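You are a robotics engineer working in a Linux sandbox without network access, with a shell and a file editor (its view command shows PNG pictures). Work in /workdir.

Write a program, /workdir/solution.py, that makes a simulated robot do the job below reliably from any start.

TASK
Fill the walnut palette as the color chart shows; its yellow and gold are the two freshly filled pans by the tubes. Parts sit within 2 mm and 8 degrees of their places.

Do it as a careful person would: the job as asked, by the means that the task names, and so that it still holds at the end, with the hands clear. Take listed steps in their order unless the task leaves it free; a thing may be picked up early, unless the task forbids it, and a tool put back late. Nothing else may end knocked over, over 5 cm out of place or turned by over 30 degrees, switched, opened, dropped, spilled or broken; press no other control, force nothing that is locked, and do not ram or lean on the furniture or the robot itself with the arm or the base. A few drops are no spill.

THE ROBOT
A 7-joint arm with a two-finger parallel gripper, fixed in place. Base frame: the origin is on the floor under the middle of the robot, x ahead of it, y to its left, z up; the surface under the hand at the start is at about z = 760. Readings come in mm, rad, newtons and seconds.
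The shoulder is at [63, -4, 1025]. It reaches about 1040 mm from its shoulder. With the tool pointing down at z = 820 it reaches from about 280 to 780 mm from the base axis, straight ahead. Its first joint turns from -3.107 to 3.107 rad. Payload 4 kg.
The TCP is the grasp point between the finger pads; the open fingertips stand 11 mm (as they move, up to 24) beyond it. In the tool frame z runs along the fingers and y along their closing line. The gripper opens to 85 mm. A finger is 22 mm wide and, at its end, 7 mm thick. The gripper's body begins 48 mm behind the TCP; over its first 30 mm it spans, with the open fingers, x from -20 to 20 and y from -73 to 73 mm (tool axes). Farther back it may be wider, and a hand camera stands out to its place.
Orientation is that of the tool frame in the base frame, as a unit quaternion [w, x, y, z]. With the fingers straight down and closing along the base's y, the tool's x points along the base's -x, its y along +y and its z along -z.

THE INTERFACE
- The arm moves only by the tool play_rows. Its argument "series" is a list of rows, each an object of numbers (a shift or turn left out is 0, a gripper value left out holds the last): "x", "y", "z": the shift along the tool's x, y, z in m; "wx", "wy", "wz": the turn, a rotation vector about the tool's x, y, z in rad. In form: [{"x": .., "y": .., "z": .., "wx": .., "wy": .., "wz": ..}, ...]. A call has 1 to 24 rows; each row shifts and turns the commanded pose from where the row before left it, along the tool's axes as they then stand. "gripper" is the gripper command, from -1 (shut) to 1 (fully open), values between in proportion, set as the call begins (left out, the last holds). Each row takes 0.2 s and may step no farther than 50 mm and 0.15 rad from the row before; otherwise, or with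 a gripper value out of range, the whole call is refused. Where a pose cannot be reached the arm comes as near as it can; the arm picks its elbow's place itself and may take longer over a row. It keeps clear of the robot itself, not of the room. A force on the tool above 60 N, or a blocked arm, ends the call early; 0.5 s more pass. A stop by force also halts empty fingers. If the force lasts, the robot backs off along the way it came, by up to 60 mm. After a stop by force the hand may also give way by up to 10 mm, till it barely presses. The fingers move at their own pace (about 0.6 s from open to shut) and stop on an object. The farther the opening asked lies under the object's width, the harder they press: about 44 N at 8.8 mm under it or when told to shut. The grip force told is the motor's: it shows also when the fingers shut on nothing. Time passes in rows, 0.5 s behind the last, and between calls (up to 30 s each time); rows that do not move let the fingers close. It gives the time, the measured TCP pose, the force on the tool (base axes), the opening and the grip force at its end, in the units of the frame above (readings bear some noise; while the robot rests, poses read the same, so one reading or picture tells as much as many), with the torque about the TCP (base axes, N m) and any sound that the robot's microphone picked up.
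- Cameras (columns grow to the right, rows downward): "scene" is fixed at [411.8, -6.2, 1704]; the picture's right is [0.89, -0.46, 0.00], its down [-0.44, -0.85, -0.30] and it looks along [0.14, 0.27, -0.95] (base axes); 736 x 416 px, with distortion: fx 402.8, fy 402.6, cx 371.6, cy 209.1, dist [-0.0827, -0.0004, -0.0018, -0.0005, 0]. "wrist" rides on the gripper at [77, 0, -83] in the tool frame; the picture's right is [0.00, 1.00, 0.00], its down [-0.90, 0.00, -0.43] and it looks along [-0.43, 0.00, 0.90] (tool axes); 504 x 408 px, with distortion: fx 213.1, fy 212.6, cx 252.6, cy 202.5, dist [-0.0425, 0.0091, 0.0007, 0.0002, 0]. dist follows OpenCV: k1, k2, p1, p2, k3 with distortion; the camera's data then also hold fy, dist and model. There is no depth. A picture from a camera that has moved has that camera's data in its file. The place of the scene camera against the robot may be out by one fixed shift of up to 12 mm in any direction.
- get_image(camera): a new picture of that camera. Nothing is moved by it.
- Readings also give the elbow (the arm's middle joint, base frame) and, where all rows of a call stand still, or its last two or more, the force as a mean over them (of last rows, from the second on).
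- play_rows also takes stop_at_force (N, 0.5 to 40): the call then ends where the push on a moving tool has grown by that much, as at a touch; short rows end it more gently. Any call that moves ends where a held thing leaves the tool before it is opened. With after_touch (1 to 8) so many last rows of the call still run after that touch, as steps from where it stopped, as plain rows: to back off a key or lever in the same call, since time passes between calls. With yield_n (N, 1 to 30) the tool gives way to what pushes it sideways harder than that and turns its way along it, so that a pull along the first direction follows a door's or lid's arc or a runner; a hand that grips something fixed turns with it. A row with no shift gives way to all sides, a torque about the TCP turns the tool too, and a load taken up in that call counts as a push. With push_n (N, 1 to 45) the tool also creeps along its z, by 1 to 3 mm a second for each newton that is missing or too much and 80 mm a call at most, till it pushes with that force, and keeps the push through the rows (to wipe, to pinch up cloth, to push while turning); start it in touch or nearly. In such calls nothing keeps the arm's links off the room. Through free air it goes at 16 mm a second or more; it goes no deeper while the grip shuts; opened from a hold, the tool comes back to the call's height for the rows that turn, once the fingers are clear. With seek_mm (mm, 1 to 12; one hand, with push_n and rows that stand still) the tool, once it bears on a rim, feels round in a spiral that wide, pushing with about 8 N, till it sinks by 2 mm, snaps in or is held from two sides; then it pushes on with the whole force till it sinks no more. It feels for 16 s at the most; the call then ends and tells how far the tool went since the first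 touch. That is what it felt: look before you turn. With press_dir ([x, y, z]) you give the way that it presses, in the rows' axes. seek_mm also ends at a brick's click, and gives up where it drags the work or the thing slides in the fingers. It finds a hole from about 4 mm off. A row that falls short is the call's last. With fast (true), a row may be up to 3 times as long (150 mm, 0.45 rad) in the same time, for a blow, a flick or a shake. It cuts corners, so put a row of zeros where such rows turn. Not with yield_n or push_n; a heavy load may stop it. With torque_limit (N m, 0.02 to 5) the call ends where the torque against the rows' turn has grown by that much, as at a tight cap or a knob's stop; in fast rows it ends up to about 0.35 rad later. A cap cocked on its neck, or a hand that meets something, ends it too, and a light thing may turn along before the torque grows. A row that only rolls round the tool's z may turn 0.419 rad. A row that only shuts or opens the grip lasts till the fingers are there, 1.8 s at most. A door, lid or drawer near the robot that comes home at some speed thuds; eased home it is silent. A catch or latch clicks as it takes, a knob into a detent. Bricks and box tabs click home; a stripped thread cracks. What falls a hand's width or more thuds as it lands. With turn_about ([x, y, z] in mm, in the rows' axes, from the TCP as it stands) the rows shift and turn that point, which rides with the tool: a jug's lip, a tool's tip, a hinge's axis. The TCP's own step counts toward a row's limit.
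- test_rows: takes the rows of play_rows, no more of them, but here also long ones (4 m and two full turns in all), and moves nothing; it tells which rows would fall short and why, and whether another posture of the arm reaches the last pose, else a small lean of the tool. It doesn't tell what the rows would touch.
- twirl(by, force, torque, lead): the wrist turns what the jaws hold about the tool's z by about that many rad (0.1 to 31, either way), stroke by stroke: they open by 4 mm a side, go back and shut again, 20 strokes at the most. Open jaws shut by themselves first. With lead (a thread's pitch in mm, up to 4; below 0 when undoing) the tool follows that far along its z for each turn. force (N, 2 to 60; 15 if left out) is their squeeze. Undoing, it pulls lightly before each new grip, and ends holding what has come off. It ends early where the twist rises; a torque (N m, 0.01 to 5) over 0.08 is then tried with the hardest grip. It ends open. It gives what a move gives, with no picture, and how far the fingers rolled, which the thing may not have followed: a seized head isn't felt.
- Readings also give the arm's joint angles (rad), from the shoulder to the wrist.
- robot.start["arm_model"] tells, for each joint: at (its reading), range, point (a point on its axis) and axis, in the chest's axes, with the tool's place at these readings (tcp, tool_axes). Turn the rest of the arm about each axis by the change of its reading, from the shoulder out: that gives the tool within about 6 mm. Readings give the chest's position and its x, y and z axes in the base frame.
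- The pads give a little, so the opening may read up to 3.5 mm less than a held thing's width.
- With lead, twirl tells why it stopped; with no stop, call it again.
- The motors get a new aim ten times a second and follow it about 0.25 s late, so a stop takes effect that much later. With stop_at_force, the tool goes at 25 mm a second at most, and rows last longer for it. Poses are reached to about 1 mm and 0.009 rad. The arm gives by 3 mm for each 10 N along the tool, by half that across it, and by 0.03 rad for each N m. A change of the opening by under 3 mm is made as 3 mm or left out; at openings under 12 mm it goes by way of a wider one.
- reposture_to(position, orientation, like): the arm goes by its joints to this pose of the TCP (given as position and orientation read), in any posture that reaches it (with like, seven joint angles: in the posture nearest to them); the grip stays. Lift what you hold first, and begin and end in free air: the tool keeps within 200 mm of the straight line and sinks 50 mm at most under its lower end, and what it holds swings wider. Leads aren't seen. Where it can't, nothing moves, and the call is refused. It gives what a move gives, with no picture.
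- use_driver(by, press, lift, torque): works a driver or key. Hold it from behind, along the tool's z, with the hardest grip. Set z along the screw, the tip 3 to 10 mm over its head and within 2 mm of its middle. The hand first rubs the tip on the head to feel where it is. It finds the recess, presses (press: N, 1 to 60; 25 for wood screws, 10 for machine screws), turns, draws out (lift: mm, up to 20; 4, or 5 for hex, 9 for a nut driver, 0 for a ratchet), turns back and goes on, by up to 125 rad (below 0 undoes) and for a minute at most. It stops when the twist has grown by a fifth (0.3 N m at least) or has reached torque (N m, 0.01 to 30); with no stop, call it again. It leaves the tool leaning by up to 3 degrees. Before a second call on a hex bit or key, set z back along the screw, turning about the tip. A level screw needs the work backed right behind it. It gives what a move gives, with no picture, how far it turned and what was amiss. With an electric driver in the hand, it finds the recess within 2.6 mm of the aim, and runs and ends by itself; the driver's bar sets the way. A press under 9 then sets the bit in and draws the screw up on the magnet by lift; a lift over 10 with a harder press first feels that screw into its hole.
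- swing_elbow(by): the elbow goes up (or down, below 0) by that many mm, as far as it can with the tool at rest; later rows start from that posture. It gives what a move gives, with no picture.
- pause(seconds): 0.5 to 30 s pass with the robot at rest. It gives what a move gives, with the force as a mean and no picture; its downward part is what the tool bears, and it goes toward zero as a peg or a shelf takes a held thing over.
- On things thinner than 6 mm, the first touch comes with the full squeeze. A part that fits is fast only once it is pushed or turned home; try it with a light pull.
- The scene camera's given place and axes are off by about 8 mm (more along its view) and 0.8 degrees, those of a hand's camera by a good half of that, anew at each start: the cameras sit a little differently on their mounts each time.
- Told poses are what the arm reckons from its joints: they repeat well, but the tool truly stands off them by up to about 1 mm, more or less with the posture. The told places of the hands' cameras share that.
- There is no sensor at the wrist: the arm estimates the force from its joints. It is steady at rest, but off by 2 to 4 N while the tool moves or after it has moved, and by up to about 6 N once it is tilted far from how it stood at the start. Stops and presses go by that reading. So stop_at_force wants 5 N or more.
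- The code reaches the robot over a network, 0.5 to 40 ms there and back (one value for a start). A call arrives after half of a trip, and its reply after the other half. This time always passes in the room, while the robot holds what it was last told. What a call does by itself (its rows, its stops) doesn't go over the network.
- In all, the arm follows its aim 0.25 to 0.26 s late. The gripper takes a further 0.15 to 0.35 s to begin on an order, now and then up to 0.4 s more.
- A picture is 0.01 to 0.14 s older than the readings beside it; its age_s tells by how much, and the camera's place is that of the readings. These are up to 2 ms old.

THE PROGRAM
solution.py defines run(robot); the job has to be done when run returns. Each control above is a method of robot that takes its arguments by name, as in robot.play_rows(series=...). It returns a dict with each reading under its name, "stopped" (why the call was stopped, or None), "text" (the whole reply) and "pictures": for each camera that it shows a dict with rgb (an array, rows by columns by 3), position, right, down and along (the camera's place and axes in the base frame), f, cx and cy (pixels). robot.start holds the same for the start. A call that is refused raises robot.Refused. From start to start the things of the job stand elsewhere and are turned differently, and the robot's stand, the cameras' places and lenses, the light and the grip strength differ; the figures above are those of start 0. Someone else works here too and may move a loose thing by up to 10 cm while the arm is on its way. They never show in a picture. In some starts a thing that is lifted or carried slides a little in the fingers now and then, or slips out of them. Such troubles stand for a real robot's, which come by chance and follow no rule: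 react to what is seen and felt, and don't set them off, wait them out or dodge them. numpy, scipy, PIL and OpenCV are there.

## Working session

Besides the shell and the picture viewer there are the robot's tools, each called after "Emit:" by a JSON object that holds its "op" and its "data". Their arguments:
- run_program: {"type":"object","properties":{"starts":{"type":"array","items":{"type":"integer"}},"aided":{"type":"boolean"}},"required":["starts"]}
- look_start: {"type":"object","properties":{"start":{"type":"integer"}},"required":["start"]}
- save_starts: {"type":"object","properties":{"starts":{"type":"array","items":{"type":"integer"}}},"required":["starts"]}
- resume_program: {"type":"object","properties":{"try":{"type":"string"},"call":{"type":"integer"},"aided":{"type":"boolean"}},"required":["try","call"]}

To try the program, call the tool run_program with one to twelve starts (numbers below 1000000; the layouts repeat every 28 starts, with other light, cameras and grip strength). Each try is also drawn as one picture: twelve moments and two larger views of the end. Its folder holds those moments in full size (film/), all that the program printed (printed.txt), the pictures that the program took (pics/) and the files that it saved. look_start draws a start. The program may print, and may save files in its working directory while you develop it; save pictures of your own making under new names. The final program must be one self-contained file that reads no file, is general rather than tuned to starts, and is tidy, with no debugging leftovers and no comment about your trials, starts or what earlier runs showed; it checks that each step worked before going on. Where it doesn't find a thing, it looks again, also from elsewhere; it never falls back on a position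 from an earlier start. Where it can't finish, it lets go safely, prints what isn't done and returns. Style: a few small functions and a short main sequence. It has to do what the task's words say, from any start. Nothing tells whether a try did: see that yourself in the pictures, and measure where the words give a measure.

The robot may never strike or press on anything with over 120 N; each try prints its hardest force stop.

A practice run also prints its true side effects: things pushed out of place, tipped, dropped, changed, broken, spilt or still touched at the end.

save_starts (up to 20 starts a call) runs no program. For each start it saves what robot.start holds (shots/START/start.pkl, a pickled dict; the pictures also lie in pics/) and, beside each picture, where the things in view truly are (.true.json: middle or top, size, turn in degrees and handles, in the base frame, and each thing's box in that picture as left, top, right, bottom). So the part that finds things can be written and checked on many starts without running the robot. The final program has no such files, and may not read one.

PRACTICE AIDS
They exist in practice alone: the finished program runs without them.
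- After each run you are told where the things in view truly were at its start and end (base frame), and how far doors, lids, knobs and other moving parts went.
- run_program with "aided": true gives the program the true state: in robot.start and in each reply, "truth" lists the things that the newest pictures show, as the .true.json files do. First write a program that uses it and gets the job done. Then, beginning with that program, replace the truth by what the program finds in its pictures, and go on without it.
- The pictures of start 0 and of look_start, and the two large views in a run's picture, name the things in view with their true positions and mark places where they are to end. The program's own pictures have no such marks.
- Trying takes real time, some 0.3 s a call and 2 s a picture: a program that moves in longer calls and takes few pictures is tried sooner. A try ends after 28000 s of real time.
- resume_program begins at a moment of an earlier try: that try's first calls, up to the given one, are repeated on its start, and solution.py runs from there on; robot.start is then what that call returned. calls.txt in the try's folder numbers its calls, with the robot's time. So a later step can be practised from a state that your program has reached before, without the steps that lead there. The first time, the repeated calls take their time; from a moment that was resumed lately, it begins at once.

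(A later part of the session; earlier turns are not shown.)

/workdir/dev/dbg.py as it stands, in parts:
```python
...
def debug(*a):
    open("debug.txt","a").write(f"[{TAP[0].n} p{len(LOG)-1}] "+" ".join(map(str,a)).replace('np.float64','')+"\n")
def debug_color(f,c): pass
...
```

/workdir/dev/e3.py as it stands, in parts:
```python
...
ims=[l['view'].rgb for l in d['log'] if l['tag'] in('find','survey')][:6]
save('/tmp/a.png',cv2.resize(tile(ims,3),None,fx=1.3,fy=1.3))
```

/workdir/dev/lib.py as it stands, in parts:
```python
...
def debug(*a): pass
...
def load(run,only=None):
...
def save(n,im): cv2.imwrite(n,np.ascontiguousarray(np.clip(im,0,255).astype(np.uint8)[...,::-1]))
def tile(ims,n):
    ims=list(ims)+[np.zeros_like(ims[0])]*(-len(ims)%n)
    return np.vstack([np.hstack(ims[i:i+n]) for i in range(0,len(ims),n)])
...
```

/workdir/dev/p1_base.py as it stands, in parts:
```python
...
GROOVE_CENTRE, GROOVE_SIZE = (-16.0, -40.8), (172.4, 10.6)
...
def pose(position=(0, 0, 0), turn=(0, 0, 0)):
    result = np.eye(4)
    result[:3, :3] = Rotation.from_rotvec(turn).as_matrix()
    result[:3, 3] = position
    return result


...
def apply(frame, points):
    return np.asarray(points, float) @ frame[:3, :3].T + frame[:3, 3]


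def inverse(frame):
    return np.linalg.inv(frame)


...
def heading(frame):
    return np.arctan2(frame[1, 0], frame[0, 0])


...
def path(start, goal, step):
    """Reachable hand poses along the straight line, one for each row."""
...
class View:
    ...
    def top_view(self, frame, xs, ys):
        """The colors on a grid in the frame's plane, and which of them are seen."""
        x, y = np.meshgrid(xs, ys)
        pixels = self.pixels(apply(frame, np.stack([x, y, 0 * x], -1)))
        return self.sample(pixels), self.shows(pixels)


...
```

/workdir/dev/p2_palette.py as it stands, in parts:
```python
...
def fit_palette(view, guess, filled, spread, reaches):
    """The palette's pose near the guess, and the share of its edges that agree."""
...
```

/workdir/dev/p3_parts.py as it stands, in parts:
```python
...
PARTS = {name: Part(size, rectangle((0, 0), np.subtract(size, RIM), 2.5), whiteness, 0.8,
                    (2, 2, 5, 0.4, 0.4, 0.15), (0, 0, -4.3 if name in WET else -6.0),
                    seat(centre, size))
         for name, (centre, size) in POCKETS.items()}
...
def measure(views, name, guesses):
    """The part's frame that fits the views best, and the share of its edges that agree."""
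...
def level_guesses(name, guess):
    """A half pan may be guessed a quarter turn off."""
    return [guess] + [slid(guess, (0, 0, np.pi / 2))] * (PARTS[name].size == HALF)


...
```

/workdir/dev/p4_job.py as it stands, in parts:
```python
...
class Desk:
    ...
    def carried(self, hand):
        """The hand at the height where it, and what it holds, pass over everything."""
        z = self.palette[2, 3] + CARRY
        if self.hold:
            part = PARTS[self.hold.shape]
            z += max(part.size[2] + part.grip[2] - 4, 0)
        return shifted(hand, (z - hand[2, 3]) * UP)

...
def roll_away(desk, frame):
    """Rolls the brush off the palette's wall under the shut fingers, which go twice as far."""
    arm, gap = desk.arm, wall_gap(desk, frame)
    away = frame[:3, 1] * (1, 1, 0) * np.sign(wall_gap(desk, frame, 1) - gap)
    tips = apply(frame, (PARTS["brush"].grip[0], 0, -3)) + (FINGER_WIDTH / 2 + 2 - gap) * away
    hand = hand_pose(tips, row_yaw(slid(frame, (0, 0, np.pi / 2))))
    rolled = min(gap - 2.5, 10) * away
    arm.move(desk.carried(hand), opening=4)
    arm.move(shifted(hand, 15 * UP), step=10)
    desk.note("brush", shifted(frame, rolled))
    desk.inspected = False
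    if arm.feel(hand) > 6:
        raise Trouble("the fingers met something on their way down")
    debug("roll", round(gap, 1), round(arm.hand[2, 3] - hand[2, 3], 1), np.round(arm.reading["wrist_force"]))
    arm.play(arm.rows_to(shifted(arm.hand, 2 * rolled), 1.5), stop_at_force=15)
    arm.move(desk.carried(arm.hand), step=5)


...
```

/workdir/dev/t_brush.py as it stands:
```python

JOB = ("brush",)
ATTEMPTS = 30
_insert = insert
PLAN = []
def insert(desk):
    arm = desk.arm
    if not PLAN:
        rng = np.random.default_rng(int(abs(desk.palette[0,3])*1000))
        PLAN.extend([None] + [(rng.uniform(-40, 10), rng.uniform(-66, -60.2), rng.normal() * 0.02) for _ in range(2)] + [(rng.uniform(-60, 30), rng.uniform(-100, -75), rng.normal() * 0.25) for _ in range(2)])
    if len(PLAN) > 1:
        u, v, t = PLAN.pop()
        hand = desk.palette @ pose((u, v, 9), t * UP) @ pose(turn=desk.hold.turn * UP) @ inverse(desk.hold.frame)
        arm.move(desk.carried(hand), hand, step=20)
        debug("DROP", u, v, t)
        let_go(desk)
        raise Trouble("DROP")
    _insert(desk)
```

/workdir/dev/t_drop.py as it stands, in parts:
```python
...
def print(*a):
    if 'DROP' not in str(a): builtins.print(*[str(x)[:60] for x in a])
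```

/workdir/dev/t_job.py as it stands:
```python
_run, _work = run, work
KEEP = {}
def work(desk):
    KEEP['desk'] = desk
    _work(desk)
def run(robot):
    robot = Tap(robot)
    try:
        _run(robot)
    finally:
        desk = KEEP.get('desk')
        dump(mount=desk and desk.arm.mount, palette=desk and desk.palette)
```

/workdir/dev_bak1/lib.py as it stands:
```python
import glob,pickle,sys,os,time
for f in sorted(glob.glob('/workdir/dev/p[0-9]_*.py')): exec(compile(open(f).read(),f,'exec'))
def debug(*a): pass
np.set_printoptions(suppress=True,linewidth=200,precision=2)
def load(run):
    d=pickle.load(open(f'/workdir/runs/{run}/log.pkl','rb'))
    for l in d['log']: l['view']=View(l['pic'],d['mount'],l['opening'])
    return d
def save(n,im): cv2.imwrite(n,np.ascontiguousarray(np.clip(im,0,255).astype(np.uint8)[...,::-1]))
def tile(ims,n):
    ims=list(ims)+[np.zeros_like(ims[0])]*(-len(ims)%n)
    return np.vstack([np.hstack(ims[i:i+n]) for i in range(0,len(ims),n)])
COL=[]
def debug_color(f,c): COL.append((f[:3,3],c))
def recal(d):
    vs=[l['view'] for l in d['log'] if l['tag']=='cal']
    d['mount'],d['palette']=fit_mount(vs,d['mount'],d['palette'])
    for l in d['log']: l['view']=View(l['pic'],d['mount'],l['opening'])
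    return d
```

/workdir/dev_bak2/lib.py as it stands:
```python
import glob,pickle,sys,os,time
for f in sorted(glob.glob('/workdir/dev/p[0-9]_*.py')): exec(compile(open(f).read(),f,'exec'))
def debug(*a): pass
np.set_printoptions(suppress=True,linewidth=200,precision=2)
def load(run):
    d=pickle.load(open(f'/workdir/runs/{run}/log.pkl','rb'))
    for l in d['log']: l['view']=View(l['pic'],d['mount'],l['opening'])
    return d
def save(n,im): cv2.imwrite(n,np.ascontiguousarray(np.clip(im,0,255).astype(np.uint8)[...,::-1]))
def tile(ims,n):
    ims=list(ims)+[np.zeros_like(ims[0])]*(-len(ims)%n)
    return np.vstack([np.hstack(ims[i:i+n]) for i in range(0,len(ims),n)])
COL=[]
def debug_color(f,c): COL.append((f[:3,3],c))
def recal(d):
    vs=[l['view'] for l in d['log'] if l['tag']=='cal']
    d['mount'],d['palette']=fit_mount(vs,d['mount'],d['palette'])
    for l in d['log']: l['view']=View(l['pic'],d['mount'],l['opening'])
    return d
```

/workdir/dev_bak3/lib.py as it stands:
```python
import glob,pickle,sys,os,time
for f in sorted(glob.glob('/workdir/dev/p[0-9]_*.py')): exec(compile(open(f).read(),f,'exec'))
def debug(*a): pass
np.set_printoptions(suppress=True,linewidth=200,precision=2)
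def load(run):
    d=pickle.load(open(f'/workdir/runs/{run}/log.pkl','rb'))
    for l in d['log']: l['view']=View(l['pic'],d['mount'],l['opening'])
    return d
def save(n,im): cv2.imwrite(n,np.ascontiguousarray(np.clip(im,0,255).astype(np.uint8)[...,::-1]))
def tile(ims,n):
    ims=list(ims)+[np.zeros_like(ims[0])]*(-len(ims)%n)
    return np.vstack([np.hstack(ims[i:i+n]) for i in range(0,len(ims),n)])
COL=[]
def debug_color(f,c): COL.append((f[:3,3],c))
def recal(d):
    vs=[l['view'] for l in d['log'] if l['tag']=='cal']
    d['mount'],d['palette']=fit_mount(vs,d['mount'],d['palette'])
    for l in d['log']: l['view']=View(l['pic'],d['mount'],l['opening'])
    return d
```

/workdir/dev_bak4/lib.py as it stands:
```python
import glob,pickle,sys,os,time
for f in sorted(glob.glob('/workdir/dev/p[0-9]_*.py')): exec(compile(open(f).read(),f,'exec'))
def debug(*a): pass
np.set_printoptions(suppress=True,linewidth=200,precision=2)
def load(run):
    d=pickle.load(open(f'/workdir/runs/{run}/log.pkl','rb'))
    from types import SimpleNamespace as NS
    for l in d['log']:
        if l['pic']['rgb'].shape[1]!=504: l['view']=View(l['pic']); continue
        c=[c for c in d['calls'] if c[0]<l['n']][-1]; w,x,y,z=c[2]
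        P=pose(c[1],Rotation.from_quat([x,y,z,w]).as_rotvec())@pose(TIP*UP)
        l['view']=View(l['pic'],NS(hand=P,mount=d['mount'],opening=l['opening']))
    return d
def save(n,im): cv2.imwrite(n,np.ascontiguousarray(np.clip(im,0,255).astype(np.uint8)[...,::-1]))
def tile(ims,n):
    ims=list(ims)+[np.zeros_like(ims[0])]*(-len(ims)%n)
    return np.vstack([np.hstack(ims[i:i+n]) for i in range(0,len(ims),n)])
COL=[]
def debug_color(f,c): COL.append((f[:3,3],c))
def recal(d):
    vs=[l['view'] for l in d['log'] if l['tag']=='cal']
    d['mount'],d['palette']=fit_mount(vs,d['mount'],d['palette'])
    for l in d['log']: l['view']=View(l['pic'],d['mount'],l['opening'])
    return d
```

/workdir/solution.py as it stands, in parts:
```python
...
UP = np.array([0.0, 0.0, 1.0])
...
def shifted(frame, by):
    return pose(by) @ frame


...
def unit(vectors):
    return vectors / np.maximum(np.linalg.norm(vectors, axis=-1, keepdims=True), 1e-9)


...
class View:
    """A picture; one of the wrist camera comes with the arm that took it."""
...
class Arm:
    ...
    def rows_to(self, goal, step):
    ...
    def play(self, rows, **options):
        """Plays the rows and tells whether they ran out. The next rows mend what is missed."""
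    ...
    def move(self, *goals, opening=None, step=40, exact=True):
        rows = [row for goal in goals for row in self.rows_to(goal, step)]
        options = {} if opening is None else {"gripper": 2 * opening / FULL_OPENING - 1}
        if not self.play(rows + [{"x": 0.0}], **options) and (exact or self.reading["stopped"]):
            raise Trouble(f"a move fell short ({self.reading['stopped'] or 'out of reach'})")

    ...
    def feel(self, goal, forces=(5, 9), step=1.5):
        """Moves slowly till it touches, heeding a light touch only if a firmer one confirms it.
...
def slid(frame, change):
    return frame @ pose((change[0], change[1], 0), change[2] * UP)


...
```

```bash
cd /workdir; for s in 2002 2003 2006 2007; do echo == $s; grep -v "follow\|\] brush \|sight\|held \|drift" runs/043_start$s/debug.txt | cut -c1-100 | tail -n +6; done
```

```text
== 2002
[44 p18] measure brush [353.4 315.7 781.6] 2.3 0.96 1
[44 p18] grip brush 3.1 [12.   0.  -7.5] True 3 0
[51 p18] DROP -41.723256549477355 -95.7431660321181 0.2532922725921191
[54 p18] TROUBLE brush DROP
[62 p20]   MOVED buff half pan [314. 470. 771.] [332. 519. 771.] 0
[63 p20]   MOVED buff half pan [332. 519. 771.] [336. 529. 771.] 0
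[74 p26] measure brush [351.2 340.8 783. ] 6.6 0.97 1
[74 p26] grip brush 0.0 [-12.    0.   -7.5] True 3 0
[81 p26] DROP -46.015786719782454 -91.44413783376883 -0.13134698745136036
[84 p26] TROUBLE brush DROP
[104 p34] measure brush [357.8 347.8 774.3] 2.3 0.97 1
[104 p34] grip brush 3.1 [12.   0.  -7.5] True 3 0
[111 p34] DROP -34.98630884921903 -60.94287837756509 0.004478820460894413
[114 p34] TROUBLE brush DROP
[134 p42] measure brush [382.4 360.2 775. ] 3.9 0.6 1
[138 p42] roll 5.9 1.6 [ 0. -3.  7.]
[160 p50] measure brush [379.3 356.8 774.4] 3.0 0.72 1
[164 p50] roll 10.1 2.4 [ 0. -1.  6.]
[186 p58] measure brush [372.6 350.6 774.4] 2.2 0.97 1
[190 p58] roll 19.4 2.5 [ 2. -1.  5.]
[212 p66] measure brush [362.7 340.1 774.4] 2.0 1.0 1
[212 p66] grip brush 3.1 [12.  -0.  -7.5] True 3 0
[219 p66] DROP 4.99133540172442 -60.734073612095976 0.025418516275572182
[222 p66] TROUBLE brush DROP
[242 p74] measure brush [408.8 331.7 775.2] 0.5 0.66 1
[246 p74] roll 7.0 2.3 [ 0. -1.  6.]
[268 p82] measure brush [405.7 328.5 775.6] 0.4 0.77 1
[272 p82] roll 11.0 2.4 [-1.  0.  7.]
[294 p90] measure brush [399.5 322.2 775.1] 0.1 0.99 1
[298 p90] roll 20.1 2.6 [-1. -3.  8.]
[320 p98] measure brush [392.9 315.7 775.1] 0.3 1.0 1
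[320 p98] grip brush 3.1 [12.  -0.  -7.5] True 3 0
[326 p98] touched 4.400000050773201
[326 p98] TROUBLE brush the fingers met something on their way down
[346 p106] measure brush [392.8 315.6 775.3] 0.1 1.0 1
[346 p106] grip brush 3.1 [28.   0.  -7.5] True 19 0
[358 p107] insert brush [-0.1 -0.3 -0.2] 4.2 [-0. -1.  0.]
[363 p108] seated brush [ 2.6 -1.2 -0. ] 0.88 32
[363 p108] TROUBLE brush it is not seen in its place
[383 p116] measure brush [410.7 358.7 786.1] 2.0 1.0 1
[383 p116] grip brush 3.1 [12.  -0.  -7.5] True 3 0
[388 p116] touched 2.962122535716162
[388 p116] TROUBLE brush the fingers met something on their way down
[408 p124] measure brush [410.5 358.7 786. ] 1.7 1.0 1
[408 p124] grip brush 3.1 [28.   0.  -7.5] True 19 0
[413 p124] touched 2.52031826380005
[413 p124] TROUBLE brush the fingers met something on their way down
[433 p132] measure brush [410.7 358.9 786.4] 1.9 0.98 1
== 2003
[44 p18] measure brush [ 323.3 -125.2  782.3] 0.1 0.92 1
[44 p18] grip brush 0.0 [-12.   -0.   -7.5] True 2 0
[51 p18] DROP -39.519490219859065 -89.68434033696721 -0.1005172666506269
[54 p18] TROUBLE brush DROP
[74 p26] measure brush [ 347.1 -110.8  776.2] 0.6 0.92 1
[74 p26] grip brush 0.0 [-12.    0.   -7.5] True 3 0
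[81 p26] DROP -43.47876412348985 -86.08359116244789 0.13979984432380338
[84 p26] TROUBLE brush DROP
[104 p34] measure brush [ 349.7 -107.6  775.4] 0.3 0.91 1
[104 p34] grip brush 0.0 [-12.    0.   -7.5] True 2 0
[111 p34] DROP -14.249277366870913 -64.12438928645031 -0.021337182679169384
[114 p34] TROUBLE brush DROP
[134 p42] measure brush [ 371.2 -136.3  776.5] 0.7 0.78 1
[138 p42] roll 8.7 2.5 [-1. -2.  8.]
[160 p50] measure brush [ 364.3 -136.2  776.7] 0.9 0.83 1
[164 p50] roll 15.8 2.7 [-2. -1.  6.]
[186 p58] measure brush [ 355.3 -136.3  776.3] 0.1 0.97 1
[186 p58] grip brush 0.0 [-12.    0.   -7.5] True 2 0
[193 p58] DROP 5.370341042784446 -61.068134614975676 -0.006577829279270467
[196 p58] TROUBLE brush DROP
[216 p66] measure brush [ 373.9 -154.9  776.9] 0.9 0.77 1
[220 p66] roll 6.4 2.5 [0. 0. 2.]
[228 p69] measure brush [ 373.8 -155.2  776.8] 0.9 0.78 1
[232 p69] roll 6.6 2.5 [-1. -2.  7.]
[254 p77] measure brush [ 372.1 -155.4  776.9] 0.6 0.75 1
[258 p77] roll 8.1 2.4 [-1. -1.  6.]
[280 p85] measure brush [ 365.  -155.4  776. ] 0.6 0.84 1
[284 p85] roll 15.2 2.4 [-0.  0.  5.]
[306 p93] measure brush [ 355.9 -155.4  775.6] 0.4 0.98 1
[306 p93] grip brush 0.0 [-12.    0.   -7.5] True 2 0
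[317 p94] insert brush [ 0.2  0.7 -0.3] 3.7 [-1. -0.  1.]
[322 p95] seated brush [-0.2 -0.9  0. ] 1.0 32
[328 p98] seated brush [-0. -1.  0.] 1.0 20
== 2006
[44 p18] measure brush [ 322.1 -174.8  782.3] 0.1 0.97 1
[44 p18] grip brush 0.0 [-12.    0.   -7.5] True 2 0
[51 p18] DROP 26.422687258661583 -92.02189732299625 -0.03702369366276044
[54 p18] TROUBLE brush DROP
[74 p26] measure brush [ 343.  -226.1  776.1] 0.3 0.97 1
[74 p26] grip brush 0.0 [-12.    0.   -7.5] True 2 0
[81 p26] DROP -55.89924207169952 -96.22688565782241 0.09961601275873748
[84 p26] TROUBLE brush DROP
[104 p34] measure brush [ 341.5 -142.7  776.3] 0.5 0.97 1
[104 p34] grip brush 0.0 [-12.    0.   -7.5] True 2 0
[109 p34] touched 10.100189447259254
[109 p34] TROUBLE brush the fingers met something on their way down
[129 p42] measure brush [ 341.1 -142.9  775.6] 0.0 0.98 1
[129 p42] grip brush 0.0 [ 4.   0.  -7.5] True 18 0
[136 p42] DROP -23.170645525424487 -61.64680268856869 -0.0018353332335530209
[139 p42] TROUBLE brush DROP
[159 p50] measure brush [ 373.3 -176.6  776.4] 0.8 0.74 1
[163 p50] roll 6.0 2.7 [ 0. -0.  2.]
[171 p53] measure brush [ 373.2 -176.6  775.7] 0.5 0.73 1
[175 p53] roll 6.1 2.8 [-1. -0.  2.]
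[183 p56] measure brush [ 373.2 -176.5  776.3] 0.5 0.73 1
[187 p56] roll 6.1 2.7 [ 0. -2.  5.]
[209 p64] measure brush [ 369.7 -176.7  776. ] 0.4 0.77 1
[213 p64] roll 9.6 2.8 [ 1. -0.  7.]
[235 p72] measure brush [ 363.9 -176.8  775.2] 0.1 0.96 1
[239 p72] roll 15.3 2.8 [0. 0. 2.]
[247 p75] measure brush [ 351.2 -177.6  777.3] 1.7 0.54 1
[247 p75] TROUBLE brush its outline is not clear
[289 p94] measure brush [ 364.  -176.7  775.5] 0.2 0.84 1
[293 p94] roll 15.5 2.5 [ 1. -2.  6.]
[315 p102] measure brush [ 354.9 -176.8  775.7] 0.2 1.0 1
[315 p102] grip brush 0.0 [-12.    0.   -7.5] True 2 0
[322 p102] DROP -36.22599838280589 -64.36874478004846 -0.03110466100005603
[325 p102] TROUBLE brush DROP
[345 p110] measure brush [ 370.1 -163.5  776. ] 0.7 0.73 1
[349 p110] roll 8.9 2.7 [1. 0. 0.]
[357 p113] measure brush [ 370.2 -163.5  775.9] 0.4 0.73 1
[361 p113] roll 8.8 2.5 [-0. -0.  0.]
[369 p116] measure brush [ 370.2 -163.5  775.8] 0.1 0.75 1
[373 p116] roll 8.9 2.7 [ 0. -0.  1.]
[381 p119] measure brush [ 370.1 -163.6  776. ] 0.5 0.73 1
[385 p119] roll 8.9 3.0 [ 1. -1.  3.]
[393 p122] measure brush [ 370.1 -163.5  775.8] 0.5 0.75 1
[397 p122] roll 8.9 2.6 [-0.  0.  2.]
[405 p125] measure brush [ 365.7 -163.5  775.6] 0.2 0.76 1
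[409 p125] roll 13.3 2.6 [-0.  1.  1.]
[417 p128] measure brush [ 359.  -163.2  774.3] 0.3 0.52 1
[417 p128] TROUBLE brush its outline is not clear
[459 p147] measure brush [ 365.6 -163.5  775.3] 0.2 0.83 1
[463 p147] roll 13.2 2.7 [1. 2. 3.]
[471 p150] measure brush [ 360.3 -163.5  772.3] 0.8 0.49 1
[475 p150] roll 19.2 5.5 [0. 0. 2.]
[483 p153] measure brush [ 351.2 -158.7  776.1] 4.6 0.53 1
[483 p153] TROUBLE brush its outline is not clear
[525 p172] measure brush [ 365.7 -163.3  776. ] 0.4 0.75 1
[529 p172] roll 13.2 2.9 [-1.  2.  3.]
[537 p175] measure brush [ 358.5 -163.6  774.2] 1.2 0.48 1
[537 p175] TROUBLE brush its outline is not clear
[579 p194] measure brush [ 505.9 -440.5  778.6] 7.1 0.42 1
[579 p194] TROUBLE brush its outline is not clear
[599 p202] measure brush [ 365.6 -163.5  775.4] 0.3 0.77 1
[603 p202] roll 13.2 2.5 [-0.  1.  2.]
[611 p205] measure brush [ 357.9 -163.7  773.6] 1.5 0.52 1
[611 p205] TROUBLE brush its outline is not clear
[653 p224] measure brush [295.   37.  786.7] 6.9 0.41 1
[653 p224] TROUBLE brush its outline is not clear
[673 p232] measure brush [ 505.7 -435.7  779.8] 6.4 0.51 1
[673 p232] TROUBLE brush its outline is not clear
[693 p240] measure brush [ 365.6 -163.4  775.9] 0.6 0.8 1
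[697 p240] roll 13.7 2.4 [0. 1. 1.]
== 2007
[44 p18] measure brush [323.  -74.8 782.7] 0.1 0.96 1
[44 p18] grip brush 0.0 [-12.    0.   -7.5] True 3 0
[51 p18] DROP 25.951898597788357 -93.65602756779181 0.0923620999859456
[54 p18] TROUBLE brush DROP
[74 p26] measure brush [ 343.6 -127.6  780.8] 3.2 0.59 1
[74 p26] TROUBLE brush its outline is not clear
[116 p45] measure brush [ 355.8 -124.8  775.8] 0.0 1.0 1
[116 p45] grip brush 0.0 [-12.    0.   -7.5] True 2 0
[123 p45] DROP -29.07489031393397 -87.96163614828 -0.11936312200945358
[126 p45] TROUBLE brush DROP
[146 p53] measure brush [353.3 -71.2 775.7] 0.1 0.98 1
[146 p53] grip brush 0.0 [-12.    0.   -7.5] True 3 0
[153 p53] DROP 0.6290028039084277 -64.17640868958902 0.026827955470277786
[156 p53] TROUBLE brush DROP
[176 p61] measure brush [ 374.2 -100.2  776.5] 0.5 0.77 1
[180 p61] roll 6.5 2.7 [ 2.  2. -0.]
[188 p64] measure brush [ 373.7 -100.5  776.4] 0.5 0.79 1
[192 p64] roll 7.0 2.6 [ 2.  1. -0.]
[200 p67] measure brush [ 371.4 -100.3  776.4] 0.6 0.83 1
[204 p67] roll 9.2 2.6 [2. 1. 0.]
[212 p70] measure brush [ 371.6 -100.2  776.6] 0.6 0.73 1
[216 p70] roll 9.1 2.7 [ 1.  1. -0.]
[224 p73] measure brush [ 369.2 -100.4  775.6] 0.3 0.84 1
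[228 p73] roll 11.4 2.7 [ 2.  1. -0.]
[236 p76] measure brush [ 367.  -100.5  775.6] 0.0 0.83 1
[240 p76] roll 13.7 2.5 [ 2.  1. -0.]
[248 p79] measure brush [ 361.7 -100.9  773.8] 2.1 0.53 1
[248 p79] TROUBLE brush its outline is not clear
[290 p98] measure brush [ 364.7 -100.4  775.9] 0.6 0.89 1
[294 p98] roll 15.9 2.6 [2. 2. 0.]
[302 p101] measure brush [ 362.3 -100.4  775.9] 0.1 1.0 1
[306 p101] roll 18.3 2.7 [ 2.  1. -1.]
[314 p104] measure brush [ 360.8 -102.8  764.8] 1.3 0.82 1
[314 p104] grip brush 0.0 [-12.   -0.   -7.5] True 3 0
[319 p104] touched 8.948629824055956
[319 p104] TROUBLE brush the fingers met something on their way down
[339 p112] measure brush [ 360.4 -100.7  775.5] 0.0 1.0 1
[339 p112] grip brush 0.0 [-28.    0.   -7.5] True 19 0
[346 p112] DROP -32.34617623706201 -64.49914938230673 0.01621191492080293
[349 p112] TROUBLE brush DROP
[369 p120] measure brush [374.9 -66.1 776.4] 0.6 0.95 1
[373 p120] roll 9.9 2.5 [ 1. -0.  0.]
[381 p123] measure brush [374.  -66.8 778. ] 1.4 0.48 1
[384 p123] roll 10.7 0.4 [1. 1. 0.]
[392 p126] measure brush [371.6 -66.4 772.6] 1.1 0.53 1
[396 p126] roll 12.9 5.3 [ 2.  1. -0.]
[404 p129] measure brush [359.3 -62.1 776.1] 7.3 0.46 1
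[404 p129] TROUBLE brush its outline is not clear
[446 p148] measure brush [ 297.9 -128.9  791. ] 10.9 0.45 1
[446 p148] TROUBLE brush its outline is not clear
[466 p156] measure brush [372.9 -66.4 775.7] 0.2 0.89 1
[470 p156] roll 11.9 2.6 [2. 2. 0.]
[478 p159] measure brush [371.1 -66.1 773.8] 3.2 0.45 1
[482 p159] roll 15.0 4.8 [2. 1. 1.]
[490 p162] measure brush [363.9 -66.7 773.4] 3.1 0.55 1
[490 p162] TROUBLE brush its outline is not clear
[532 p181] measure brush [ 506.8 -320.6  779.9] 6.1 0.55 1
[532 p181] TROUBLE brush its outline is not clear
[552 p189] measure brush [372.9 -66.2 775.9] 0.1 0.87 1
[556 p189] roll 12.3 2.5 [ 2.  1. -0.]
[564 p192] measure brush [361.7 -62.7 771.5] 0.2 0.59 1
[564 p192] TROUBLE brush its outline is not clear
[606 p211] measure brush [ 506.6 -285.2  770. ] 8.2 0.57 1
[606 p211] TROUBLE brush its outline is not clear
[626 p219] measure brush [299.5 130.4 796.7] 5.4 0.53 1
[626 p219] TROUBLE brush its outline is not clear
[646 p227] measure brush [372.9 -66.2 775.8] 0.4 0.8 1
[650 p227] roll 11.8 2.9 [ 2.  1. -0.]
[658 p230] measure brush [370.9 -66.2 775.7] 0.0 0.92 1
[662 p230] roll 13.9 2.3 [1. 2. 6.]
```

```bash
cd /workdir; cat > /tmp/y4.py <<'E'
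exec(open('/workdir/dev/lib.py').read())
import re
for run in sorted(os.path.basename(r) for r in glob.glob('/workdir/runs/04[23]_start*')):
    d=pickle.load(open(f'/workdir/runs/{run}/log.pkl','rb'))
    txt=open(f'/workdir/runs/{run}/debug.txt').read(); P=d['palette']
    print(run,round(np.degrees(heading(P))))
    for m in list(re.finditer(r'p(\d+)\] measure brush \[([^\]]*)\] (\S+) (\S+)',txt))[:9]:
        i=int(m[1]); p=np.array(m[2].split(),float)
        t=[t for k in (i,i-1,i-2) for t in d['log'][k]['truth'] or [] if 'pocket brush' in t['name']]
        if t: print('  ',i,m[3],m[4],(apply(inverse(P),p)-apply(inverse(P),t[0]['centre'])).round(1),{k:v for k,v in t[0].items() if k in('tilt','size')})
    t=[(k,apply(inverse(P@PARTS['brush'].seat),t['centre']).round(1)) for k,l in enumerate(d['log']) for t in l['truth'] or [] if 'pocket brush' in t['name']]
    print('  end',t[-2:],len(d['log']))
E
OMP_NUM_THREADS=1 python3 /tmp/y4.py
```

```text
042_start2002 -46
  end [] 186
042_start2004 -90
  end [] 96
042_start2005 -45
  end [] 93
043_start2002 -45
  end [] 133
043_start2003 -90
  end [] 101
043_start2006 -90
  end [] 246
043_start2007 -91
  end [] 236
```

```bash
cd /workdir; python3 - <<'E'
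import pickle,collections
d=pickle.load(open('/workdir/runs/043_start2003/log.pkl','rb'))
for i in (16,18,24,26,95): print(i,[t['name'][:8] for t in d['log'][i]['truth'] or []])
print(collections.Counter(t['name'] for l in d['log'] for t in l['truth'] or []))
print(collections.Counter(t['name'] for c in d['calls'] for t in c[-1] or []))
E
ls shots | head -3; ls shots/3000 shots/3000/pics; python3 -c "
import json,glob
for f in glob.glob('/workdir/shots/3000/pics/*true.json'):
    j=json.load(open(f)); print(f,len(j),[t['name'] for t in (j if isinstance(j,list) else j.get('things',[]))])"
```

```text
16 ['arylide ', 'quinacri', 'scarlet ', 'rose hal', 'violet h', 'cobalt h', 'olive ha', 'slate ha', 'lemon wh', 'orange w', 'crimson ', 'prussian', 'turquois', 'emerald ', 'chestnut', 'black wh']
18 ['arylide ', 'quinacri', 'scarlet ', 'rose hal', 'violet h', 'cobalt h', 'olive ha', 'slate ha', 'lemon wh', 'orange w', 'crimson ', 'prussian', 'turquois', 'emerald ', 'chestnut', 'black wh']
24 ['arylide ', 'quinacri', 'scarlet ', 'rose hal', 'violet h', 'cobalt h', 'olive ha', 'slate ha', 'lemon wh', 'orange w', 'crimson ', 'prussian', 'turquois', 'emerald ', 'chestnut', 'black wh']
26 ['arylide ', 'quinacri', 'scarlet ', 'rose hal', 'violet h', 'cobalt h', 'olive ha', 'slate ha', 'lemon wh', 'orange w', 'crimson ', 'prussian', 'turquois', 'emerald ', 'chestnut', 'black wh']
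95 ['arylide ', 'quinacri', 'scarlet ', 'rose hal', 'violet h', 'cobalt h', 'olive ha', 'slate ha', 'lemon wh', 'orange w', 'crimson ', 'prussian', 'turquois', 'emerald ', 'chestnut', 'black wh']
Counter({'arylide yellow deep half pan': 101, 'quinacridone gold half pan': 101, 'scarlet half pan': 101, 'rose half pan': 101, 'violet half pan': 101, 'cobalt half pan': 101, 'olive half pan': 101, 'slate half pan': 101, 'lemon whole pan': 101, 'orange whole pan': 101, 'crimson whole pan': 101, 'prussian whole pan': 101, 'turquoise whole pan': 101, 'emerald whole pan': 101, 'chestnut whole pan': 101, 'black whole pan': 101})
Counter({'arylide yellow deep half pan': 233, 'quinacridone gold half pan': 233, 'scarlet half pan': 233, 'rose half pan': 233, 'violet half pan': 233, 'cobalt half pan': 233, 'olive half pan': 233, 'slate half pan': 233, 'lemon whole pan': 233, 'orange whole pan': 233, 'crimson whole pan': 233, 'prussian whole pan': 233, 'turquoise whole pan': 233, 'emerald whole pan': 233, 'chestnut whole pan': 233, 'black whole pan': 233})
0
1
10
shots/3000:
pics
start.pkl

shots/3000/pics:
000_scene.json
000_scene.png
000_scene.true.json
000_wrist.json
000_wrist.png
000_wrist.true.json
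/workdir/shots/3000/pics/000_wrist.true.json 2 ['arylide yellow deep half pan', 'quinacridone gold half pan', 'scarlet half pan', 'rose half pan', 'violet half pan', 'cobalt half pan', 'olive half pan', 'slate half pan', 'lemon whole pan', 'orange whole pan', 'crimson whole pan', 'prussian whole pan', 'turquoise whole pan', 'emerald whole pan', 'chestnut whole pan', 'black whole pan']
/workdir/shots/3000/pics/000_scene.true.json 2 ['arylide yellow deep half pan', 'quinacridone gold half pan', 'scarlet half pan', 'rose half pan', 'violet half pan', 'cobalt half pan', 'olive half pan', 'slate half pan', 'lemon whole pan', 'orange whole pan', 'crimson whole pan', 'prussian whole pan', 'turquoise whole pan', 'emerald whole pan', 'chestnut whole pan', 'black whole pan']
```

```bash
cd /workdir; cat > /tmp/y5.py <<'E'
exec(open('/workdir/dev/lib.py').read())
ims=[]
for r,ii in (('042_start2002',(180,181,182,183)),('043_start2002',(108,109,114,116)),('043_start2003',(95,96,97))):
    d=load(r,set(ii)); P=d['palette']
    for i in ii:
        v=d['log'][i]['view']
        P2,_=fit_palette(v,P,{'brush':None},1.5,(2.9,1.5,1))
        xs=np.arange(-95,95,.125); ys=np.arange(-7,7,.125)
        rgb,seen=v.top_view(P2@pose((*GROOVE_CENTRE,-0.5)),xs,ys); rgb=rgb*1.6
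        for x in (-86.2,-84,39,60.5,84,86.2): rgb[::4,np.argmin(abs(xs-x))]=(255,255,0)
        cv2.putText(rgb,f'{r} {i}',(500,14),0,.5,(255,255,255))
        ims.append(rgb)
save('/tmp/a.png',tile(ims,1))
E
OMP_NUM_THREADS=1 python3 /tmp/y5.py
```

```text
(no output)
```

View /tmp/a.png

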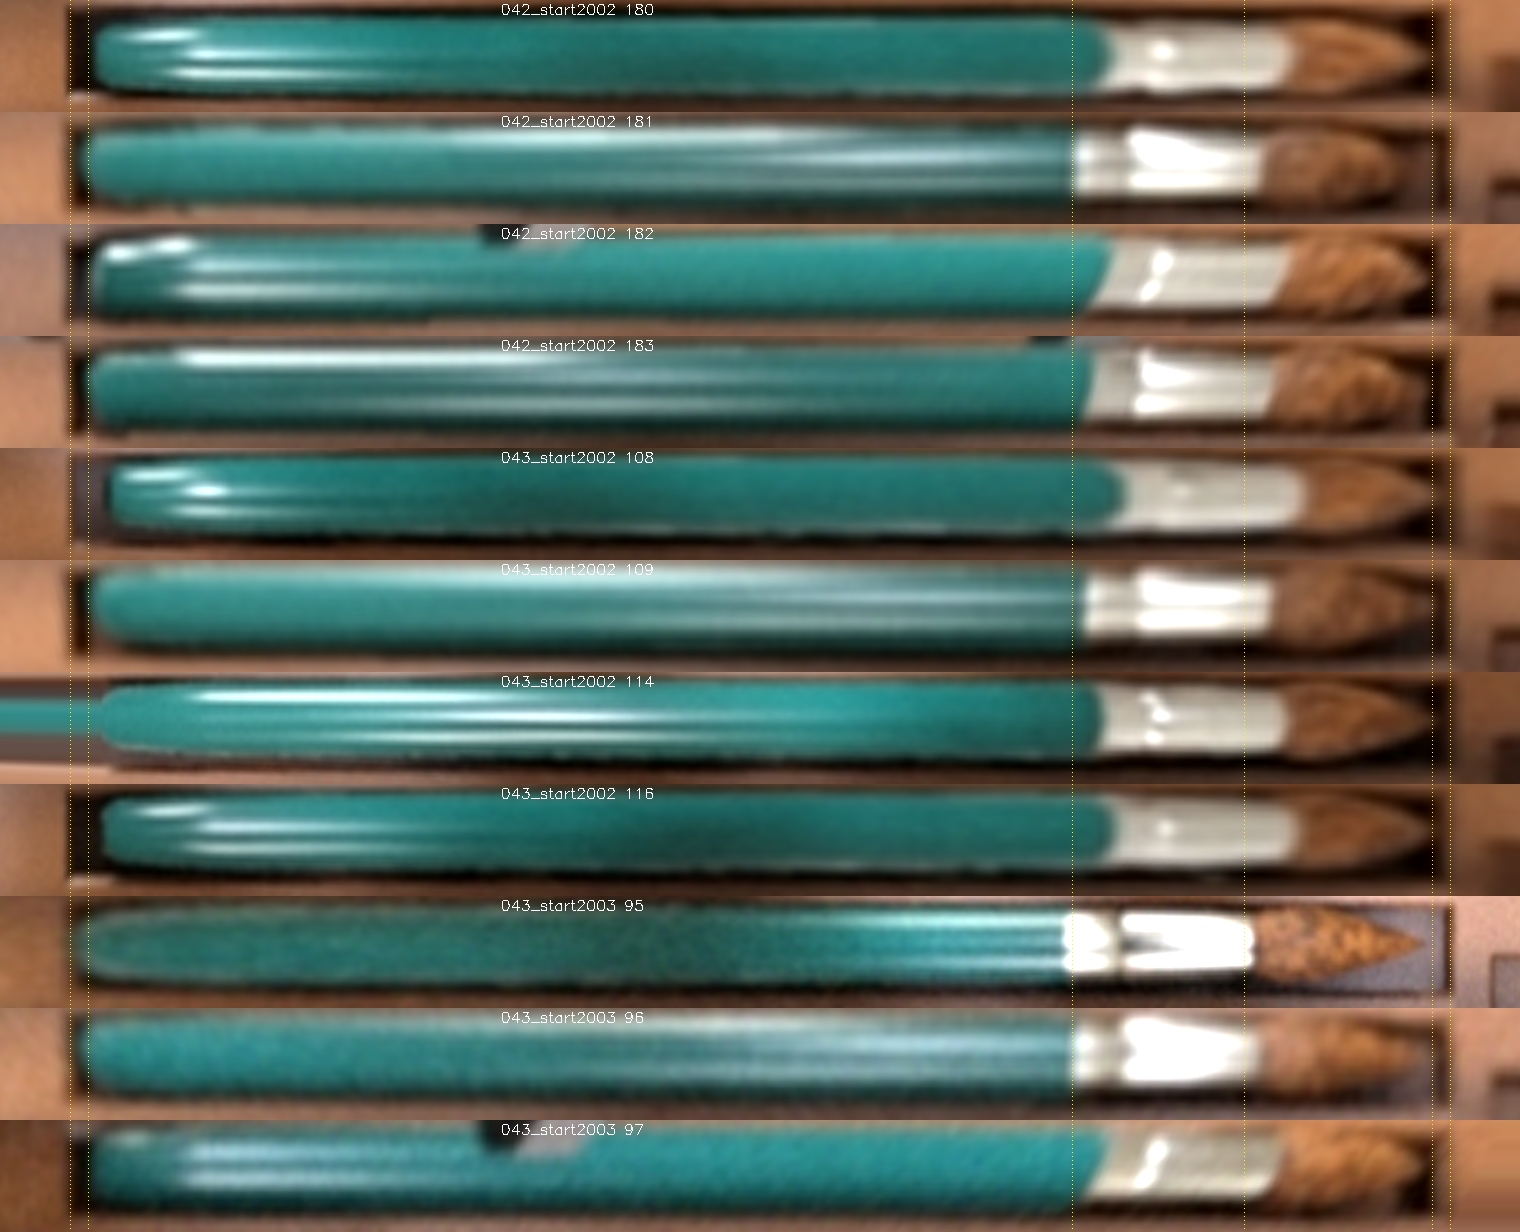

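```bash
cd /workdir; python3 - <<'E'
p='/workdir/dev/p4_job.py'; s=open(p).read()
s=s.replace('''    arm.play(arm.rows_to(shifted(arm.hand, 2 * rolled), 1.5), stop_at_force=15)
    arm.move(desk.carried(arm.hand), step=5)
''','''    pressed = shifted(arm.hand, -2 * UP)
    end = shifted(pressed, 2 * rolled)
    arm.play(arm.rows_to(pressed, 1) + arm.rows_to(end, 2) + arm.rows_to(desk.carried(end), 5),
             stop_at_force=20)
    arm.move(desk.carried(arm.hand), step=5)
''')
s=s.replace('''    if arm.feel(hand) > 6:''','''    if arm.feel(hand) > 6.5:''')
open(p,'w').write(s)
p='/workdir/dev/p3_parts.py'; s=open(p).read()
s=s.replace('''    """A half pan may be guessed a quarter turn off."""
''','''    """The brush may have rolled, and a half pan may be guessed a quarter turn off."""
    if name == "brush":
        return [slid(guess, (0, aside, 0)) for aside in (0, -8, 8)]
''')
open(p,'w').write(s)
E
cat > /tmp/y3.py <<'E'
exec(open('/workdir/dev/lib.py').read())
from multiprocessing import Pool
cases=pickle.load(open('/tmp/brush_cases.pkl','rb'))
def mk(t):
    v=View.__new__(View); v.rgb,v.focal,v.centre,v.dist,v.hand,v.camera,v.opening=t; v.rgb=v.rgb.astype(np.float32); return v
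def one(c):
    vs=[mk(t) for t in c['views']]
    h=vs[2].hand; x=h[:3,0]*(1,1,0); x=unit(x)*np.sign((c['p']-h[:3,3])@x)
    g=pose((*(h[:2,3]+12*x[:2]),c['palette'][2,3]),np.arctan2(x[1],x[0])*UP)
    f0,s0=measure(vs,'brush',[g]); out=[]
    for off in (0,5,-11):
        f,sh=measure(vs,'brush',level_guesses('brush',slid(g,(0,off,0))))
        out.append((round(sh,2),round(np.linalg.norm(f[:3,3]-f0[:3,3]),1)))
    bad=any(o[1]>0.8 for o in out) or s0<0.8
    return bad and f"{c['run']} {c['share']} {s0:.2f} {out}".replace('np.float64','')
with Pool(2) as p: print('\n'.join(x for x in p.map(one,cases[18:]) if x))
E
OMP_NUM_THREADS=1 python3 /tmp/y3.py; cd dev;  sed -i 's/for _ in range(2)\] + \[/for _ in range(3)] + [/; s/0.25) for _ in range(2)/0.25) for _ in range(0)/' t_brush.py; cat p[0-9]_*.py dbg.py t_job.py t_brush.py > ../solution.py
```

```text
023_start37 0.98 0.92 [((0.92), (1.4)), ((0.93), (0.1)), ((0.93), (0.1))]
023_start37 0.97 0.92 [((0.92), (1.4)), ((0.93), (0.1)), ((0.93), (0.1))]
035_start888001 0.95 0.79 [((0.95), (5.3)), ((0.76), (1.8)), ((0.95), (5.4))]
035_start888001 0.69 0.71 [((0.71), (0.0)), ((0.8), (1.5)), ((0.69), (0.2))]
035_start888001 0.61 0.58 [((0.58), (0.0)), ((0.51), (0.1)), ((0.51), (0.1))]
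036_start2001 0.83 0.83 [((0.82), (1.3)), ((0.83), (0.1)), ((0.83), (0.1))]
036_start2004 0.26 0.39 [((0.41), (13.2)), ((0.72), (39.8)), ((0.42), (54.2))]
040_start2002 0.39 0.39 [((0.61), (34.4)), ((0.6), (10.1)), ((0.77), (47.0))]
040_start2004 0.27 0.39 [((0.5), (35.4)), ((0.55), (46.4)), ((0.56), (51.7))]
040_start2004 0.74 0.75 [((0.75), (0.0)), ((0.75), (0.0)), ((0.75), (0.0))]
040_start2004 0.57 0.49 [((0.48), (19.1)), ((0.69), (13.7)), ((0.59), (4.2))]
040_start2004 0.48 0.55 [((0.63), (19.7)), ((0.72), (15.9)), ((0.54), (16.7))]
040_start2004 0.74 0.74 [((0.74), (0.0)), ((0.75), (0.1)), ((0.6), (2.7))]
040_start2005 0.27 0.36 [((0.68), (30.8)), ((0.71), (29.1)), ((0.61), (49.1))]
040_start2005 0.68 0.53 [((0.53), (0.0)), ((0.6), (0.3)), ((0.65), (14.9))]
040_start2005 0.39 0.37 [((0.37), (0.0)), ((0.4), (6.3)), ((0.45), (15.1))]
040_start2005 0.41 0.41 [((0.57), (14.8)), ((0.72), (10.5)), ((0.46), (24.1))]
040_start2005 0.56 0.45 [((0.65), (16.3)), ((0.55), (18.7)), ((0.68), (16.2))]
```

Emit:
{"op": "run_program", "data": {"starts": [2002,2006,2007], "aided": true}}

```text
start 2002: the program ran to its end; ended at 501 s after 391 calls; force stops 0; side effects: none; picture: runs/044_start2002/film.png
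truly, at the start (base frame, mm): arylide yellow deep half pan middle [415.0, 596.0, 765.0], turned 27.0 degrees; quinacridone gold half pan middle [522.0, 536.0, 765.0], turned 57.0 degrees; scarlet half pan middle [585.0, 288.0, 771.0], turned 46.0 degrees; rose half pan middle [282.0, 501.0, 771.0], turned 42.0 degrees; violet half pan middle [669.0, 260.0, 768.0], turned 141.0 degrees; cobalt half pan middle [494.0, 197.0, 771.0], turned 43.0 degrees; olive half pan middle [296.0, 578.0, 771.0], turned 54.0 degrees; slate half pan middle [254.0, 422.0, 771.0], turned -42.0 degrees; lemon whole pan middle [628.0, 190.0, 771.0], turned -16.0 degrees; orange whole pan middle [372.0, 564.0, 769.0], turned -93.0 degrees; crimson whole pan middle [540.0, 243.0, 771.0], turned 48.0 degrees; prussian whole pan middle [198.0, 536.0, 769.0], turned -151.0 degrees; turquoise whole pan middle [486.0, 141.0, 771.0], turned -84.0 degrees; emerald whole pan middle [206.0, 461.0, 771.0], turned -4.0 degrees; chestnut whole pan middle [382.0, 516.0, 771.0], turned -130.0 degrees; black whole pan middle [572.0, 211.0, 771.0], turned 54.0 degrees
truly, at the end (base frame, mm): arylide yellow deep half pan middle [415.0, 596.0, 765.0], turned 27.0 degrees; quinacridone gold half pan middle [522.0, 536.0, 765.0], turned 57.0 degrees; scarlet half pan middle [586.0, 289.0, 771.0], turned 46.0 degrees; rose half pan middle [282.0, 501.0, 771.0], turned 42.0 degrees; violet half pan middle [669.0, 261.0, 768.0], turned 141.0 degrees; cobalt half pan middle [494.0, 197.0, 771.0], turned 43.0 degrees; olive half pan middle [296.0, 579.0, 771.0], turned 54.0 degrees; slate half pan middle [254.0, 422.0, 771.0], turned -42.0 degrees; lemon whole pan middle [628.0, 190.0, 771.0], turned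 -16.0 degrees; orange whole pan middle [372.0, 565.0, 769.0], turned -93.0 degrees; crimson whole pan middle [540.0, 243.0, 771.0], turned 48.0 degrees; prussian whole pan middle [198.0, 536.0, 768.0], turned -148.0 degrees; turquoise whole pan middle [486.0, 141.0, 771.0], turned -84.0 degrees; emerald whole pan middle [207.0, 461.0, 771.0], turned -4.0 degrees; chestnut whole pan middle [382.0, 516.0, 771.0], turned -130.0 degrees; black whole pan middle [572.0, 212.0, 771.0], turned 54.0 degrees
brush: DROP
brush: DROP
brush: DROP
brush: it is not seen in its place
brush: the fingers did not close on it
brush: the fingers did not close on it
brush: the fingers met something on their way down
brush: the fingers did not close on it
brush: the fingers did not close on it
The palette is filled.

start 2006: the program ran to its end; ended at 358 s after 264 calls; force stops 0; side effects: none; picture: runs/044_start2006/film.png
truly, at the start (base frame, mm): arylide yellow deep half pan middle [552.0, -59.0, 765.0], turned 128.0 degrees; quinacridone gold half pan middle [598.0, -140.0, 765.0], turned 12.0 degrees; scarlet half pan middle [495.0, -369.0, 771.0], turned 128.0 degrees; rose half pan middle [384.0, -5.0, 771.0], turned -50.0 degrees; violet half pan middle [470.0, -465.0, 771.0], turned 98.0 degrees; cobalt half pan middle [281.0, -378.0, 768.0], turned -70.0 degrees; olive half pan middle [495.0, 53.0, 771.0], turned -80.0 degrees; slate half pan middle [285.0, -28.0, 769.0], turned -179.0 degrees; lemon whole pan middle [376.0, -447.0, 771.0], turned -108.0 degrees; orange whole pan middle [468.0, 5.0, 771.0], turned -3.0 degrees; crimson whole pan middle [419.0, -364.0, 771.0], turned -101.0 degrees; prussian whole pan middle [442.0, 90.0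, 769.0], turned -31.0 degrees; turquoise whole pan middle [338.0, -405.0, 771.0], turned -8.0 degrees; emerald whole pan middle [338.0, 5.0, 771.0], turned 6.0 degrees; chestnut whole pan middle [468.0, -40.0, 771.0], turned -9.0 degrees; black whole pan middle [404.0, -405.0, 771.0], turned 9.0 degrees
truly, at the end (base frame, mm): arylide yellow deep half pan middle [552.0, -59.0, 765.0], turned 128.0 degrees; quinacridone gold half pan middle [598.0, -140.0, 765.0], turned 12.0 degrees; scarlet half pan middle [495.0, -369.0, 771.0], turned 128.0 degrees; rose half pan middle [384.0, -5.0, 771.0], turned -50.0 degrees; violet half pan middle [470.0, -465.0, 771.0], turned 98.0 degrees; cobalt half pan middle [281.0, -378.0, 768.0], turned -70.0 degrees; olive half pan middle [495.0, 53.0, 771.0], turned -80.0 degrees; slate half pan middle [285.0, -28.0, 768.0], turned -180.0 degrees; lemon whole pan middle [376.0, -447.0, 771.0], turned -108.0 degrees; orange whole pan middle [468.0, 5.0, 771.0], turned -3.0 degrees; crimson whole pan middle [419.0, -364.0, 771.0], turned -101.0 degrees; prussian whole pan middle [442.0, 90.0, 769.0], turned -30.0 degrees; turquoise whole pan middle [338.0, -405.0, 771.0], turned -8.0 degrees; emerald whole pan middle [338.0, 5.0, 771.0], turned 6.0 degrees; chestnut whole pan middle [468.0, -40.0, 771.0], turned -9.0 degrees; black whole pan middle [404.0, -405.0, 771.0], turned 9.0 degrees
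brush: DROP
brush: DROP
brush: DROP
brush: its outline is not clear
The palette is filled.

start 2007: the program ran to its end; ended at 336 s after 246 calls; force stops 0; side effects: none; picture: runs/044_start2007/film.png
truly, at the start (base frame, mm): arylide yellow deep half pan middle [551.0, -50.0, 765.0], turned 9.0 degrees; quinacridone gold half pan middle [552.0, 43.0, 765.0], turned -6.0 degrees; scarlet half pan middle [510.0, -247.0, 765.0], turned 90.0 degrees; rose half pan middle [404.0, 105.0, 771.0], turned -3.0 degrees; violet half pan middle [472.0, -390.0, 768.0], turned 104.0 degrees; cobalt half pan middle [331.0, -234.0, 771.0], turned -41.0 degrees; olive half pan middle [499.0, 170.0, 771.0], turned -122.0 degrees; slate half pan middle [310.0, 65.0, 771.0], turned -63.0 degrees; lemon whole pan middle [404.0, -350.0, 771.0], turned 3.0 degrees; orange whole pan middle [468.0, 105.0, 771.0], turned -3.0 degrees; crimson whole pan middle [404.0, -260.0, 771.0], turned 3.0 degrees; prussian whole pan middle [354.0, 145.0, 771.0], turned 26.0 degrees; turquoise whole pan middle [280.0, -331.0, 769.0], turned -138.0 degrees; emerald whole pan middle [338.0, 105.0, 771.0], turned 6.0 degrees; chestnut whole pan middle [450.0, 66.0, 771.0], turned 83.0 degrees; black whole pan middle [404.0, -305.0, 771.0], turned 9.0 degrees
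truly, at the end (base frame, mm): arylide yellow deep half pan middle [551.0, -50.0, 765.0], turned 9.0 degrees; quinacridone gold half pan middle [552.0, 43.0, 765.0], turned -6.0 degrees; scarlet half pan middle [510.0, -247.0, 765.0], turned 90.0 degrees; rose half pan middle [404.0, 105.0, 771.0], turned -3.0 degrees; violet half pan middle [474.0, -391.0, 768.0], turned 104.0 degrees; cobalt half pan middle [331.0, -234.0, 771.0], turned -41.0 degrees; slate half pan middle [310.0, 65.0, 771.0], turned -63.0 degrees; lemon whole pan middle [404.0, -350.0, 771.0], turned 3.0 degrees; orange whole pan middle [468.0, 105.0, 771.0], turned -3.0 degrees; crimson whole pan middle [404.0, -260.0, 771.0], turned 3.0 degrees; prussian whole pan middle [354.0, 145.0, 771.0], turned 26.0 degrees; turquoise whole pan middle [280.0, -331.0, 769.0], turned -138.0 degrees; emerald whole pan middle [338.0, 105.0, 771.0], turned 6.0 degrees; chestnut whole pan middle [450.0, 66.0, 771.0], turned 83.0 degrees; black whole pan middle [404.0, -305.0, 771.0], turned 9.0 degrees; buff half pan middle [352.0, 47.0, 771.0], turned 12.0 degrees
brush: DROP
brush: DROP
brush: DROP
The palette is filled.
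```

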